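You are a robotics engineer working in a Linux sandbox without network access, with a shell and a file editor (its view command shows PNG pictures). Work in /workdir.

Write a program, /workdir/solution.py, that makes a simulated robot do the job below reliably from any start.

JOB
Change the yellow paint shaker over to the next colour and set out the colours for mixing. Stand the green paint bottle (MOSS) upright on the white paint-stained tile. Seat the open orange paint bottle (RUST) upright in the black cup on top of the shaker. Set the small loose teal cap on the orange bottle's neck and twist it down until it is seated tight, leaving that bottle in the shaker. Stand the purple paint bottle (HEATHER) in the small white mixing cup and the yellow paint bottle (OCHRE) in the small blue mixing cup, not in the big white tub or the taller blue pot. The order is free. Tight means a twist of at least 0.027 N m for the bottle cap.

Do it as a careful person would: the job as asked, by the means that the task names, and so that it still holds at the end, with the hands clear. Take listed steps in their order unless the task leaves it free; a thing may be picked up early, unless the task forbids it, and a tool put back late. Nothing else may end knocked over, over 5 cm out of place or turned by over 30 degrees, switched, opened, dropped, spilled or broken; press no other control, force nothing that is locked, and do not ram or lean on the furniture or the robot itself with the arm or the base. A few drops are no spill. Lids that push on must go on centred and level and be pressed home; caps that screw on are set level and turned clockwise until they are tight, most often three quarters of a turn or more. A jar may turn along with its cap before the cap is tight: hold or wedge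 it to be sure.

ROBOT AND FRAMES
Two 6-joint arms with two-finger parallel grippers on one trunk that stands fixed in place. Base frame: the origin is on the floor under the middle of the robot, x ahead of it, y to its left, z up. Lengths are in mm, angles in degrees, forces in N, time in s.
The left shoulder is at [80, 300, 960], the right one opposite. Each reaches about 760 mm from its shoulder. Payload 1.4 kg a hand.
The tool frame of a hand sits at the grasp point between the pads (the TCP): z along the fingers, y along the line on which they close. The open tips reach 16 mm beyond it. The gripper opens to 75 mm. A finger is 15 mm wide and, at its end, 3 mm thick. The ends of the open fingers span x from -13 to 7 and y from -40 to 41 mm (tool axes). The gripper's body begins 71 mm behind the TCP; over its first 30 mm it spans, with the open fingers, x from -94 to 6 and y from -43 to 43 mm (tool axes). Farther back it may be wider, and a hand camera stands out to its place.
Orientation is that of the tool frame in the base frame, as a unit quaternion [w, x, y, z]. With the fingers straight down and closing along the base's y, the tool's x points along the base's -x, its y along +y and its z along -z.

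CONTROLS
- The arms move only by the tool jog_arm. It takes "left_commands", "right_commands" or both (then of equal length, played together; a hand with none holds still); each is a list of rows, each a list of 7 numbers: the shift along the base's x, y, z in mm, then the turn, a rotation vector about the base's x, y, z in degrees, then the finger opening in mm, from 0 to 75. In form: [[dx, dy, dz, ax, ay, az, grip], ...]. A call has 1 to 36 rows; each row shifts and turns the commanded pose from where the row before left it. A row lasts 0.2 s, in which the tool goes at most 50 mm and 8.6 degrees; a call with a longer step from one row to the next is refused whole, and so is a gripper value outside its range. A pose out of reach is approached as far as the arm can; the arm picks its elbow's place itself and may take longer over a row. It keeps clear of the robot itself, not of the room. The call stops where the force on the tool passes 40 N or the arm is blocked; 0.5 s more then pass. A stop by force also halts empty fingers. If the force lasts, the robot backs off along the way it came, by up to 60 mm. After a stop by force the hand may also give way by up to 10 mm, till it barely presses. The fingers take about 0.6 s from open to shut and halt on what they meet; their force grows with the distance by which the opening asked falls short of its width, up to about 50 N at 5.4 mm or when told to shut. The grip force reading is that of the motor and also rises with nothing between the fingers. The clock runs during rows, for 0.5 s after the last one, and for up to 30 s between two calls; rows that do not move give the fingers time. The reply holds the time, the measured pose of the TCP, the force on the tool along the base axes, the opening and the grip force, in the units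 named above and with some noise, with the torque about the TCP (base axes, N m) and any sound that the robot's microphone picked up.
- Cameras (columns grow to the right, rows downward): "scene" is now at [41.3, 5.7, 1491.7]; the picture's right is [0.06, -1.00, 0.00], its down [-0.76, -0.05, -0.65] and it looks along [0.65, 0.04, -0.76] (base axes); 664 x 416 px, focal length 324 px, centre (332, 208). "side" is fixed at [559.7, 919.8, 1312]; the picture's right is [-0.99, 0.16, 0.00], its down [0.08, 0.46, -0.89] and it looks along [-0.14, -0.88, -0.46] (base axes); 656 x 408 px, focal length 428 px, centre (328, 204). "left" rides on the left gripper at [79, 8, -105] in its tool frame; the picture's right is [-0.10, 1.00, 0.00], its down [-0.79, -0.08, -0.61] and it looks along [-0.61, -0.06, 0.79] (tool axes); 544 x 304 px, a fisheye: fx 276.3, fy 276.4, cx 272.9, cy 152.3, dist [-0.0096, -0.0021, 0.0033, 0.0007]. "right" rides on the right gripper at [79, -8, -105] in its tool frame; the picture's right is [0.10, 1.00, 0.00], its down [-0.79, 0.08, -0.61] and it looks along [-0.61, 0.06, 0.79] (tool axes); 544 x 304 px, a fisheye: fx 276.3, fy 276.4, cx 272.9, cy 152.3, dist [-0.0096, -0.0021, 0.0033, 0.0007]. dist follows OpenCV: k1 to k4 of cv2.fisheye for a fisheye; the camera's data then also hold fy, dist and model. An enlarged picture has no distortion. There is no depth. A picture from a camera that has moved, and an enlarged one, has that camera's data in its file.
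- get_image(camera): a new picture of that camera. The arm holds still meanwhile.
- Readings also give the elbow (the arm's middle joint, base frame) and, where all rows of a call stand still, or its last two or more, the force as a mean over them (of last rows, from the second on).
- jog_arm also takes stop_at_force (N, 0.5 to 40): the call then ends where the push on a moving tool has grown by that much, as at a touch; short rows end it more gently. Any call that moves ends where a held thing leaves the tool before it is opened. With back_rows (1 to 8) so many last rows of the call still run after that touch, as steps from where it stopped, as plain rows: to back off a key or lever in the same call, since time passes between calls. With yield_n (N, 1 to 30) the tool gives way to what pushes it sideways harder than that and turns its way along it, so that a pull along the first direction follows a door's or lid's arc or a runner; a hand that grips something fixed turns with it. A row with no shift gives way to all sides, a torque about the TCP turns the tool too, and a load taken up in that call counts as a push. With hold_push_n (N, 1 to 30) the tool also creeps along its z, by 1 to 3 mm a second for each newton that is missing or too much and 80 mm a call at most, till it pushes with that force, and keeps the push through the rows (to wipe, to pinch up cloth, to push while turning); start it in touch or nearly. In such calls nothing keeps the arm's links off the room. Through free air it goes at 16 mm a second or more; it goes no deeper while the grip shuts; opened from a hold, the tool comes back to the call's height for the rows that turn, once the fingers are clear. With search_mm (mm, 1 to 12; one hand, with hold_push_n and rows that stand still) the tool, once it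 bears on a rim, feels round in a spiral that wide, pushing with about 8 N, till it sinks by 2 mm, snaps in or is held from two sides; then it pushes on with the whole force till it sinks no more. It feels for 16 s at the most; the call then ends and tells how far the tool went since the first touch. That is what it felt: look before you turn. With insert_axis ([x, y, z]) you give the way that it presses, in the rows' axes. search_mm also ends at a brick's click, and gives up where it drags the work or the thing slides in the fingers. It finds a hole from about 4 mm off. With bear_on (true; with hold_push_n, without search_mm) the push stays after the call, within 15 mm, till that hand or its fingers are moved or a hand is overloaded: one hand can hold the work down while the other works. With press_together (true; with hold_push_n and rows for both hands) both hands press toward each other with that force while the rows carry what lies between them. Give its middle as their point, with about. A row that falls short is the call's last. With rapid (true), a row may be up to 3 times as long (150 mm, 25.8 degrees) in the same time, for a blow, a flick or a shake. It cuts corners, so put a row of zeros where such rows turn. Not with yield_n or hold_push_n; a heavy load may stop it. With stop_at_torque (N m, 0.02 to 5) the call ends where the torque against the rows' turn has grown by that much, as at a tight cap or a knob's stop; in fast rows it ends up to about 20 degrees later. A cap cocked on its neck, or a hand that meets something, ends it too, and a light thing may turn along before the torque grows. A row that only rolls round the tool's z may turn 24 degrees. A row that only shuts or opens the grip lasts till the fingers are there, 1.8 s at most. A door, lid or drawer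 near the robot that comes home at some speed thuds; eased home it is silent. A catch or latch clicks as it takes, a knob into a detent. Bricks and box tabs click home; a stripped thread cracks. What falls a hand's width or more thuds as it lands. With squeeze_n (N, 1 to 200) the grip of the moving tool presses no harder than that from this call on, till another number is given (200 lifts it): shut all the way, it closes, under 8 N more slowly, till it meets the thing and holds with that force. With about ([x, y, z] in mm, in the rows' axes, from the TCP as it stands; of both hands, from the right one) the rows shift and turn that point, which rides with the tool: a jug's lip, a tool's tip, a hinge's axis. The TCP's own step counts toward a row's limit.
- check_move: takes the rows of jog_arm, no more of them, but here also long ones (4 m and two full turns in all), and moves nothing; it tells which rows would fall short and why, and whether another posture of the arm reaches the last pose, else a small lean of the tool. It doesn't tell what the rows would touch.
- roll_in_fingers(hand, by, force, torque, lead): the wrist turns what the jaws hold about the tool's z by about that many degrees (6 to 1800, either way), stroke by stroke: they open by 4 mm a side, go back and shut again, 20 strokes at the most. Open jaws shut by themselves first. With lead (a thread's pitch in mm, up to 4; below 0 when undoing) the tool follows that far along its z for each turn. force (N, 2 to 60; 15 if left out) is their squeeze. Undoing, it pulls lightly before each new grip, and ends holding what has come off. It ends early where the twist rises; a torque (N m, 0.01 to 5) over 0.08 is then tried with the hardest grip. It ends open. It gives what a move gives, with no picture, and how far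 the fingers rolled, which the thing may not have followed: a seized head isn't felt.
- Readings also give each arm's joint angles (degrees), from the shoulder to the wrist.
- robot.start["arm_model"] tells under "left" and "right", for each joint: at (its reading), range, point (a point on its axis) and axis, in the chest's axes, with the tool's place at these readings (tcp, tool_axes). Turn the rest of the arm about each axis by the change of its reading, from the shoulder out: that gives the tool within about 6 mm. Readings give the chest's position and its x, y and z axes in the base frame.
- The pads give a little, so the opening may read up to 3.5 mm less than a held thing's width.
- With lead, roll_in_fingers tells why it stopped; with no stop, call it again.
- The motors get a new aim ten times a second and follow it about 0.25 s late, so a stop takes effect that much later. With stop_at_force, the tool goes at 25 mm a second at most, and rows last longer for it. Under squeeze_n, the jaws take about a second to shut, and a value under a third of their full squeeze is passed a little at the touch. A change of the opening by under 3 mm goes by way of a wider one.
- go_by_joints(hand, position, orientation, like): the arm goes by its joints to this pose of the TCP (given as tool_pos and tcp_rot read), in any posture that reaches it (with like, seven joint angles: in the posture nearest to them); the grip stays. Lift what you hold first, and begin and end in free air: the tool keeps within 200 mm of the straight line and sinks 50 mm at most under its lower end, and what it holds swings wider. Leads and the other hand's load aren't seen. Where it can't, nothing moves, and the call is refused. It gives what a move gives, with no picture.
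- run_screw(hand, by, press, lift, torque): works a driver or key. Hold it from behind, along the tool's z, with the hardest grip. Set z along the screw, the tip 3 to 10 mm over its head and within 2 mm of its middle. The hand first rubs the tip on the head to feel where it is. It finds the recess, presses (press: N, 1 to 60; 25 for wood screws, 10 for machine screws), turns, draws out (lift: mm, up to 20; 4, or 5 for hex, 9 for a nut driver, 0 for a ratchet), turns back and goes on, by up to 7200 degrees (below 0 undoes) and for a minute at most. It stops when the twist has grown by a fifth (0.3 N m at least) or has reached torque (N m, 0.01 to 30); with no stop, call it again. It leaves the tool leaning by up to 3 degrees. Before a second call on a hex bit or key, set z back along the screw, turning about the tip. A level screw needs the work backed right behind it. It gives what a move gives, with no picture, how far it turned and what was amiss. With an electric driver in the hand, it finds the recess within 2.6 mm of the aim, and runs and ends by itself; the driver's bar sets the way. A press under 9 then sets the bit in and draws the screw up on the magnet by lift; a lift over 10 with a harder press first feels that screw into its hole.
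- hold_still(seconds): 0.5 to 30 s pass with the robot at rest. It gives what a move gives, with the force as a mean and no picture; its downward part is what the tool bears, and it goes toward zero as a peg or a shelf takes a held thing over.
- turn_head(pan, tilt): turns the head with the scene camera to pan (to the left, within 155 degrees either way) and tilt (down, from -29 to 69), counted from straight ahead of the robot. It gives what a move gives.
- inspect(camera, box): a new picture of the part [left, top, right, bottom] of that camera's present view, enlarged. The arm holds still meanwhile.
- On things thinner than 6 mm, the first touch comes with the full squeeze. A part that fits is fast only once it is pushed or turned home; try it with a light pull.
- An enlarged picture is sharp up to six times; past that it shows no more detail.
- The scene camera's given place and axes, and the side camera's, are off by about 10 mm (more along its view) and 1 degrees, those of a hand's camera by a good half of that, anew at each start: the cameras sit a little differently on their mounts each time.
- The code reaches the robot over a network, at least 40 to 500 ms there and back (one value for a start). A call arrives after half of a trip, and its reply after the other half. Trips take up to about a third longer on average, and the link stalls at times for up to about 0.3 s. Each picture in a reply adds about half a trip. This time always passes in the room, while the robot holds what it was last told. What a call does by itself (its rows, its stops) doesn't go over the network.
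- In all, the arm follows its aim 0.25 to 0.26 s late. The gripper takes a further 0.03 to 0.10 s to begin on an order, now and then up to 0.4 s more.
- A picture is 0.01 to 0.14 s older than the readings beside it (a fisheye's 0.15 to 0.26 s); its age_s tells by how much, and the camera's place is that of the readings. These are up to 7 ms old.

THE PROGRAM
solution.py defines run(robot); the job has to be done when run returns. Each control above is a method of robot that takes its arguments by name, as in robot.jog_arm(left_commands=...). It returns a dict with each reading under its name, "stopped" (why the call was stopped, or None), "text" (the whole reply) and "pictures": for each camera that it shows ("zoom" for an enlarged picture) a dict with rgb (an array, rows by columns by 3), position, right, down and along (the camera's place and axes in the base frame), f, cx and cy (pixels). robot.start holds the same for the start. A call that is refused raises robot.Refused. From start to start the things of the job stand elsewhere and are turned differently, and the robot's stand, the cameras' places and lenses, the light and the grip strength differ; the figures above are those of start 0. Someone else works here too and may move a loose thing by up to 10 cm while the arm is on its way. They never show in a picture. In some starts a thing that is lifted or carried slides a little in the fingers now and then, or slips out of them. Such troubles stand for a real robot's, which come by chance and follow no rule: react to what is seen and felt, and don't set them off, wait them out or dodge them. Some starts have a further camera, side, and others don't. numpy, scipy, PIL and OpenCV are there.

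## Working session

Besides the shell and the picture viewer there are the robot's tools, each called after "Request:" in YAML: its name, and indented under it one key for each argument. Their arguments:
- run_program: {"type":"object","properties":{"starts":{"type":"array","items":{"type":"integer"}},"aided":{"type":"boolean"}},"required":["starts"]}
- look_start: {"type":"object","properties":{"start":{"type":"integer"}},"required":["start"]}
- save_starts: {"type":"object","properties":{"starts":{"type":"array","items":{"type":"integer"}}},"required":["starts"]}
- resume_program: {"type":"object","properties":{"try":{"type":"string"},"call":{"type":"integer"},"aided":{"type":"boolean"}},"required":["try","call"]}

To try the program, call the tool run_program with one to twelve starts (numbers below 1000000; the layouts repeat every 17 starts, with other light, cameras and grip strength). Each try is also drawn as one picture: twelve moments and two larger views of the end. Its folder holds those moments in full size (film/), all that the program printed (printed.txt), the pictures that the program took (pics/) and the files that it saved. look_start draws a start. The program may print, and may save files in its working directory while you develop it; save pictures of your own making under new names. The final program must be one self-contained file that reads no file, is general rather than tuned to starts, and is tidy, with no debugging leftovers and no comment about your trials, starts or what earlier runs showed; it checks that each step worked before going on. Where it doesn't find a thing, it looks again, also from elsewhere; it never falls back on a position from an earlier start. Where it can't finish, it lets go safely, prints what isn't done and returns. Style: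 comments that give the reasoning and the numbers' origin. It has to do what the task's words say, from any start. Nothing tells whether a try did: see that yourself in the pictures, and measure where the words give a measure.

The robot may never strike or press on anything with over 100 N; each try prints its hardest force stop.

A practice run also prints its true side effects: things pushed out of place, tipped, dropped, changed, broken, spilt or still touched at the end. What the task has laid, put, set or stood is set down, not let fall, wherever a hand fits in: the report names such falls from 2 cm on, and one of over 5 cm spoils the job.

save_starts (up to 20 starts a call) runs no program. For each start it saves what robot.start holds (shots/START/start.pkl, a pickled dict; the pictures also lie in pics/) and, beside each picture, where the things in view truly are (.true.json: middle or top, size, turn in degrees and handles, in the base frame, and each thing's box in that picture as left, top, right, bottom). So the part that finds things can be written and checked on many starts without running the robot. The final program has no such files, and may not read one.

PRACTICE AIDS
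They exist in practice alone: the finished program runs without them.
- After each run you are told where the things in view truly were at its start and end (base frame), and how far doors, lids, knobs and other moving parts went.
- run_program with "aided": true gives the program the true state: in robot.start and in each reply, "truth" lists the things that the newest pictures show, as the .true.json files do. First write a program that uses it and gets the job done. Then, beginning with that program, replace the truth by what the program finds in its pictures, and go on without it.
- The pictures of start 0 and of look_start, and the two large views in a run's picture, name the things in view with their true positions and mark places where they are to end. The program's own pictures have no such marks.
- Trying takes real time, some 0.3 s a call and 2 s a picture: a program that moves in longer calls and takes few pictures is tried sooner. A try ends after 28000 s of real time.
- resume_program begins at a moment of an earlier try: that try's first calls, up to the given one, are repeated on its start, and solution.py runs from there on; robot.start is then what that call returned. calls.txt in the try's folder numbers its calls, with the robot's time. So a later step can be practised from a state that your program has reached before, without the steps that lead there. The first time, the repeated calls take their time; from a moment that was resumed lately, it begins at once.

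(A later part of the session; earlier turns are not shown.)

View /workdir/v/e033.png

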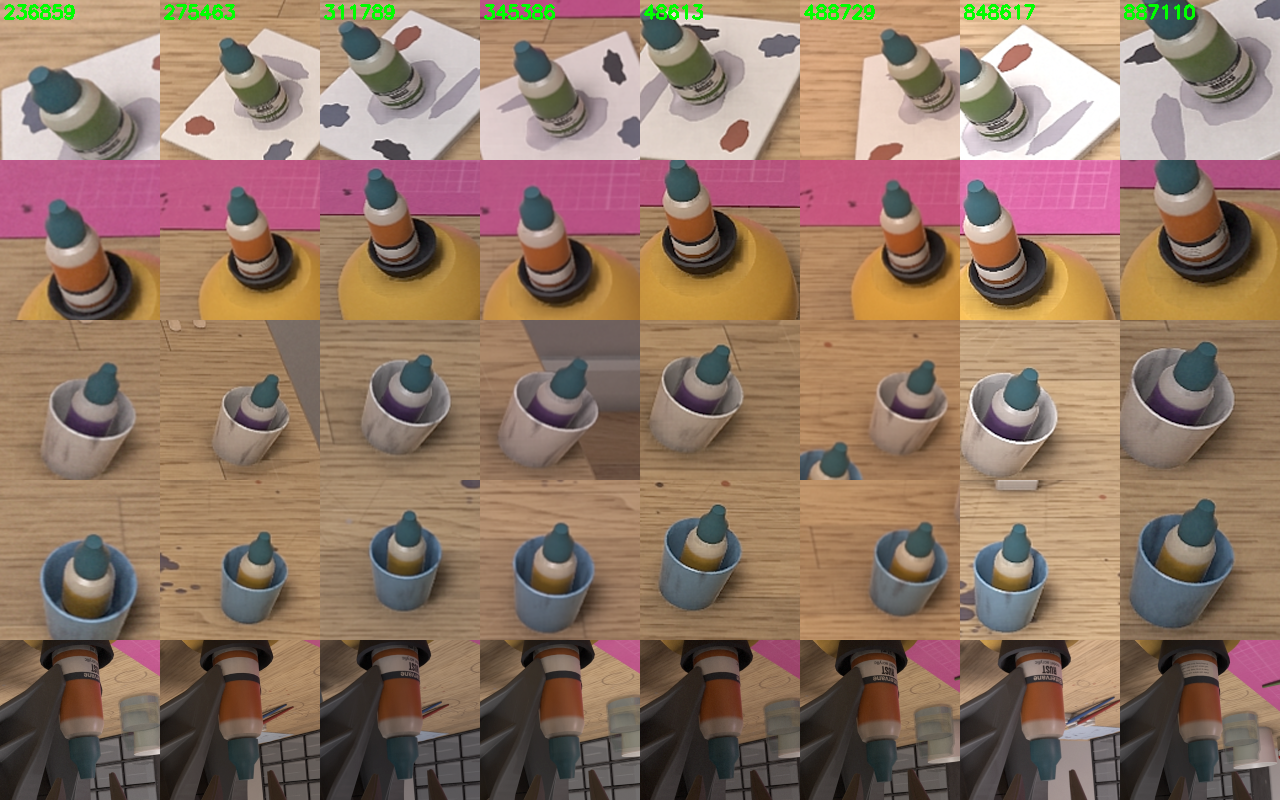

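View /workdir/v/e034.png

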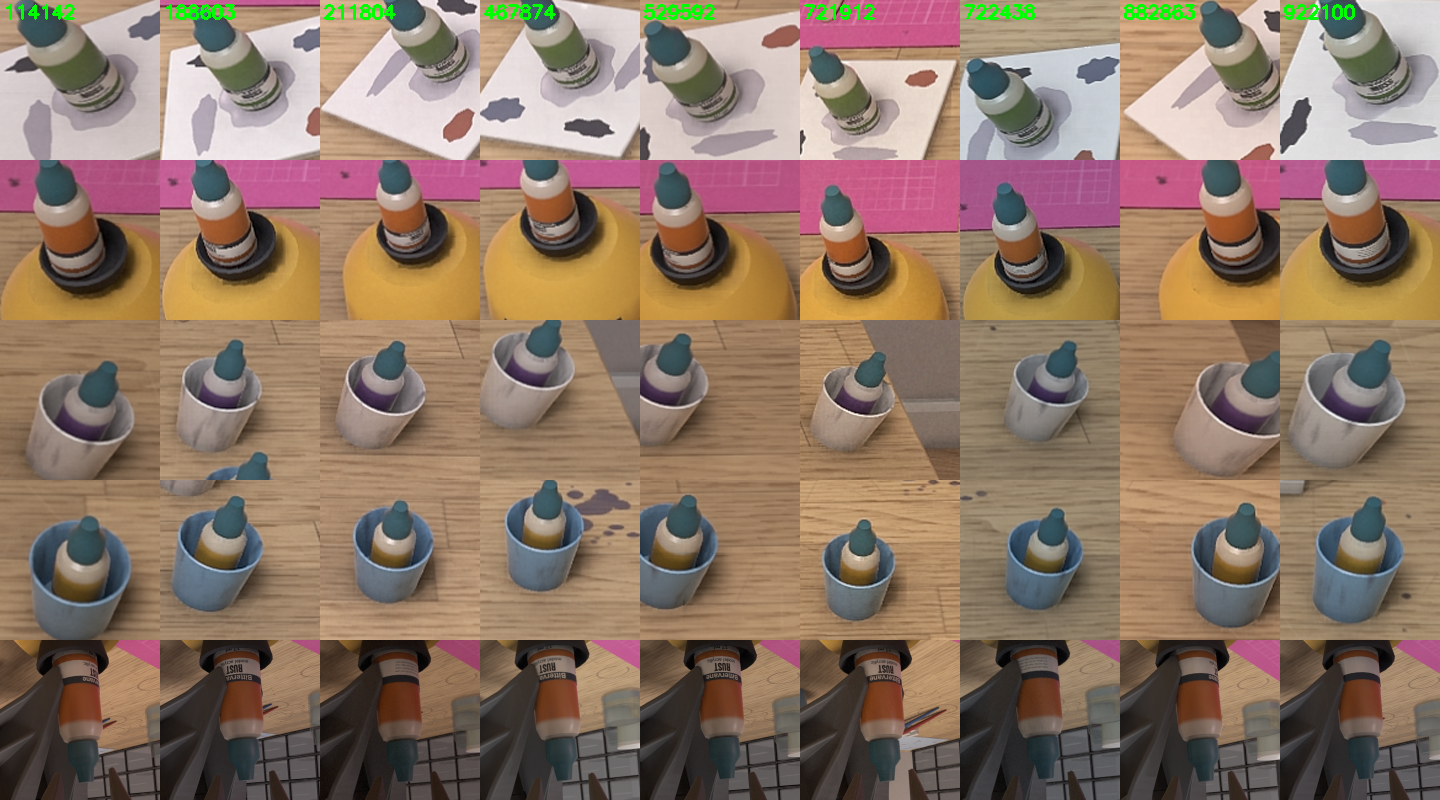

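View /workdir/runs/034_start188603/film.png

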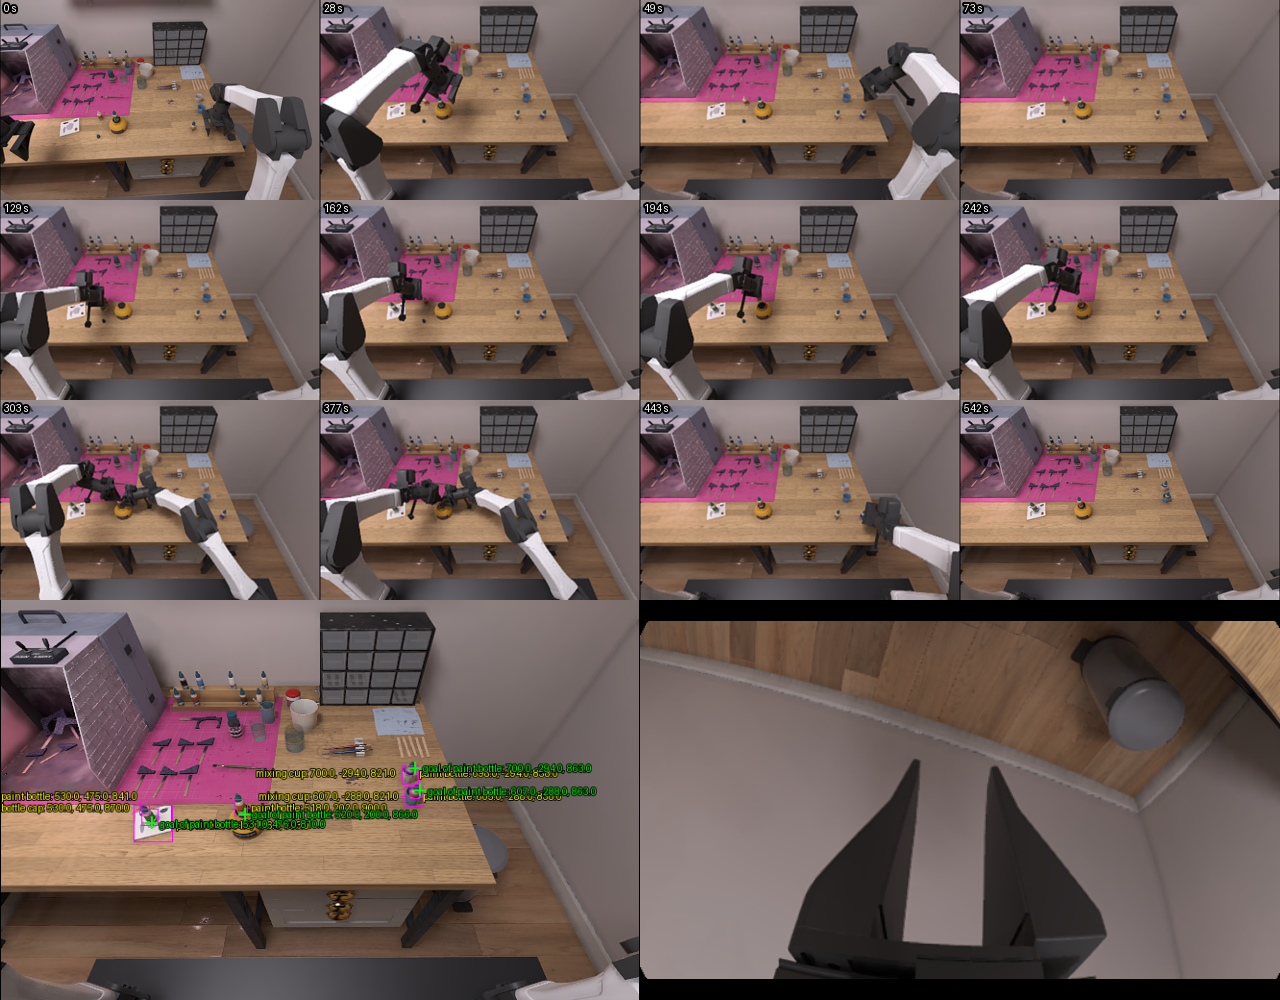

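```bash
cd /workdir && md5sum solution.py runs/034_start467874/solution.py runs/033_start48613/solution.py && python3 lint.py; grep -nE "^(import|from) " solution.py; echo ---; grep -nE "open\(|imread|imwrite|pickle|truth|\.save\(|np\.load|time\.sleep|TODO|DEBUG" solution.py; echo ---; grep -niE "trial|earlier run|practice|\bstart [0-9]|\bruns\b|\btries\b" solution.py; echo ---; sed -n 1,45p solution.py
```

```text
a7809868a1e7f13e96d8ad91ffa89074  solution.py
a7809868a1e7f13e96d8ad91ffa89074  runs/034_start467874/solution.py
a7809868a1e7f13e96d8ad91ffa89074  runs/033_start48613/solution.py
unused def run 1979
unused local hides eye
unused local face eye
12:from collections import namedtuple
13:from contextlib import suppress
14:from copy import copy
15:from functools import cached_property, partial
16:from itertools import combinations, groupby, islice, product
17:from operator import itemgetter
19:import cv2
20:import numpy as np
21:from scipy.ndimage import binary_erosion, gaussian_filter1d, grey_closing, maximum_filter1d
22:from scipy.spatial import ConvexHull, Delaunay, KDTree
23:from scipy.spatial.transform import Rotation
---
---
33:    """A step did not work; the job takes a fresh look and tries again."""
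906:    def settle(self, goal, within=(0.8, 1.2), tries=10):
912:        for k in range(tries + 1):
917:            if k == tries:
1408:    """A cost that grows from 0 to 3 as ample room runs out."""
1904:    TRIES = 8  # for each step: a fallen thing may take three moves, and may slip once more
1961:        tries = dict.fromkeys(self.steps, 0)
1963:                          if not step.is_done() and step.is_ready() and tries[step] < self.TRIES]:
1965:            step = min(waiting, key=lambda step: tries[step] // 2)
1966:            tries[step] += 1
---
"""Change the paint shaker over to RUST and set the other colours out for mixing.

The cap fits its neck to about a millimetre, while the robot's readings are off by a centimetre
and several degrees. So the program first calibrates the head camera and both arms against the
bench's wood grain. It finds each thing by fitting its shape to the pictures, and checks it with
the hand's camera on the way in. After every step it surveys the bench again and decides from
what it sees, not from what it meant to do, which step is next. That also mends what has slipped
or has been moved by someone else.

Units are mm, degrees, N and s. A pose is a 4 x 4 matrix in the base frame.
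"""
from collections import namedtuple
from contextlib import suppress
from copy import copy
from functools import cached_property, partial
from itertools import combinations, groupby, islice, product
from operator import itemgetter

import cv2
import numpy as np
from scipy.ndimage import binary_erosion, gaussian_filter1d, grey_closing, maximum_filter1d
from scipy.spatial import ConvexHull, Delaunay, KDTree
from scipy.spatial.transform import Rotation

# The bench top is the level from which all heights are counted. The calibration
# moves cameras and arms to agree with it, so the figure is only a first guess.
BENCH = 800.0
UP = np.array([0.0, 0.0, 1.0])
first = itemgetter(0)


class Setback(Exception):
    """A step did not work; the job takes a fresh look and tries again."""


# ---------------------------------------------------------------- geometry

def turn(vector):
    return Rotation.from_rotvec(vector, degrees=True).as_matrix()


def turn_vector(matrix):
    return Rotation.from_matrix(matrix).as_rotvec(degrees=True)
```

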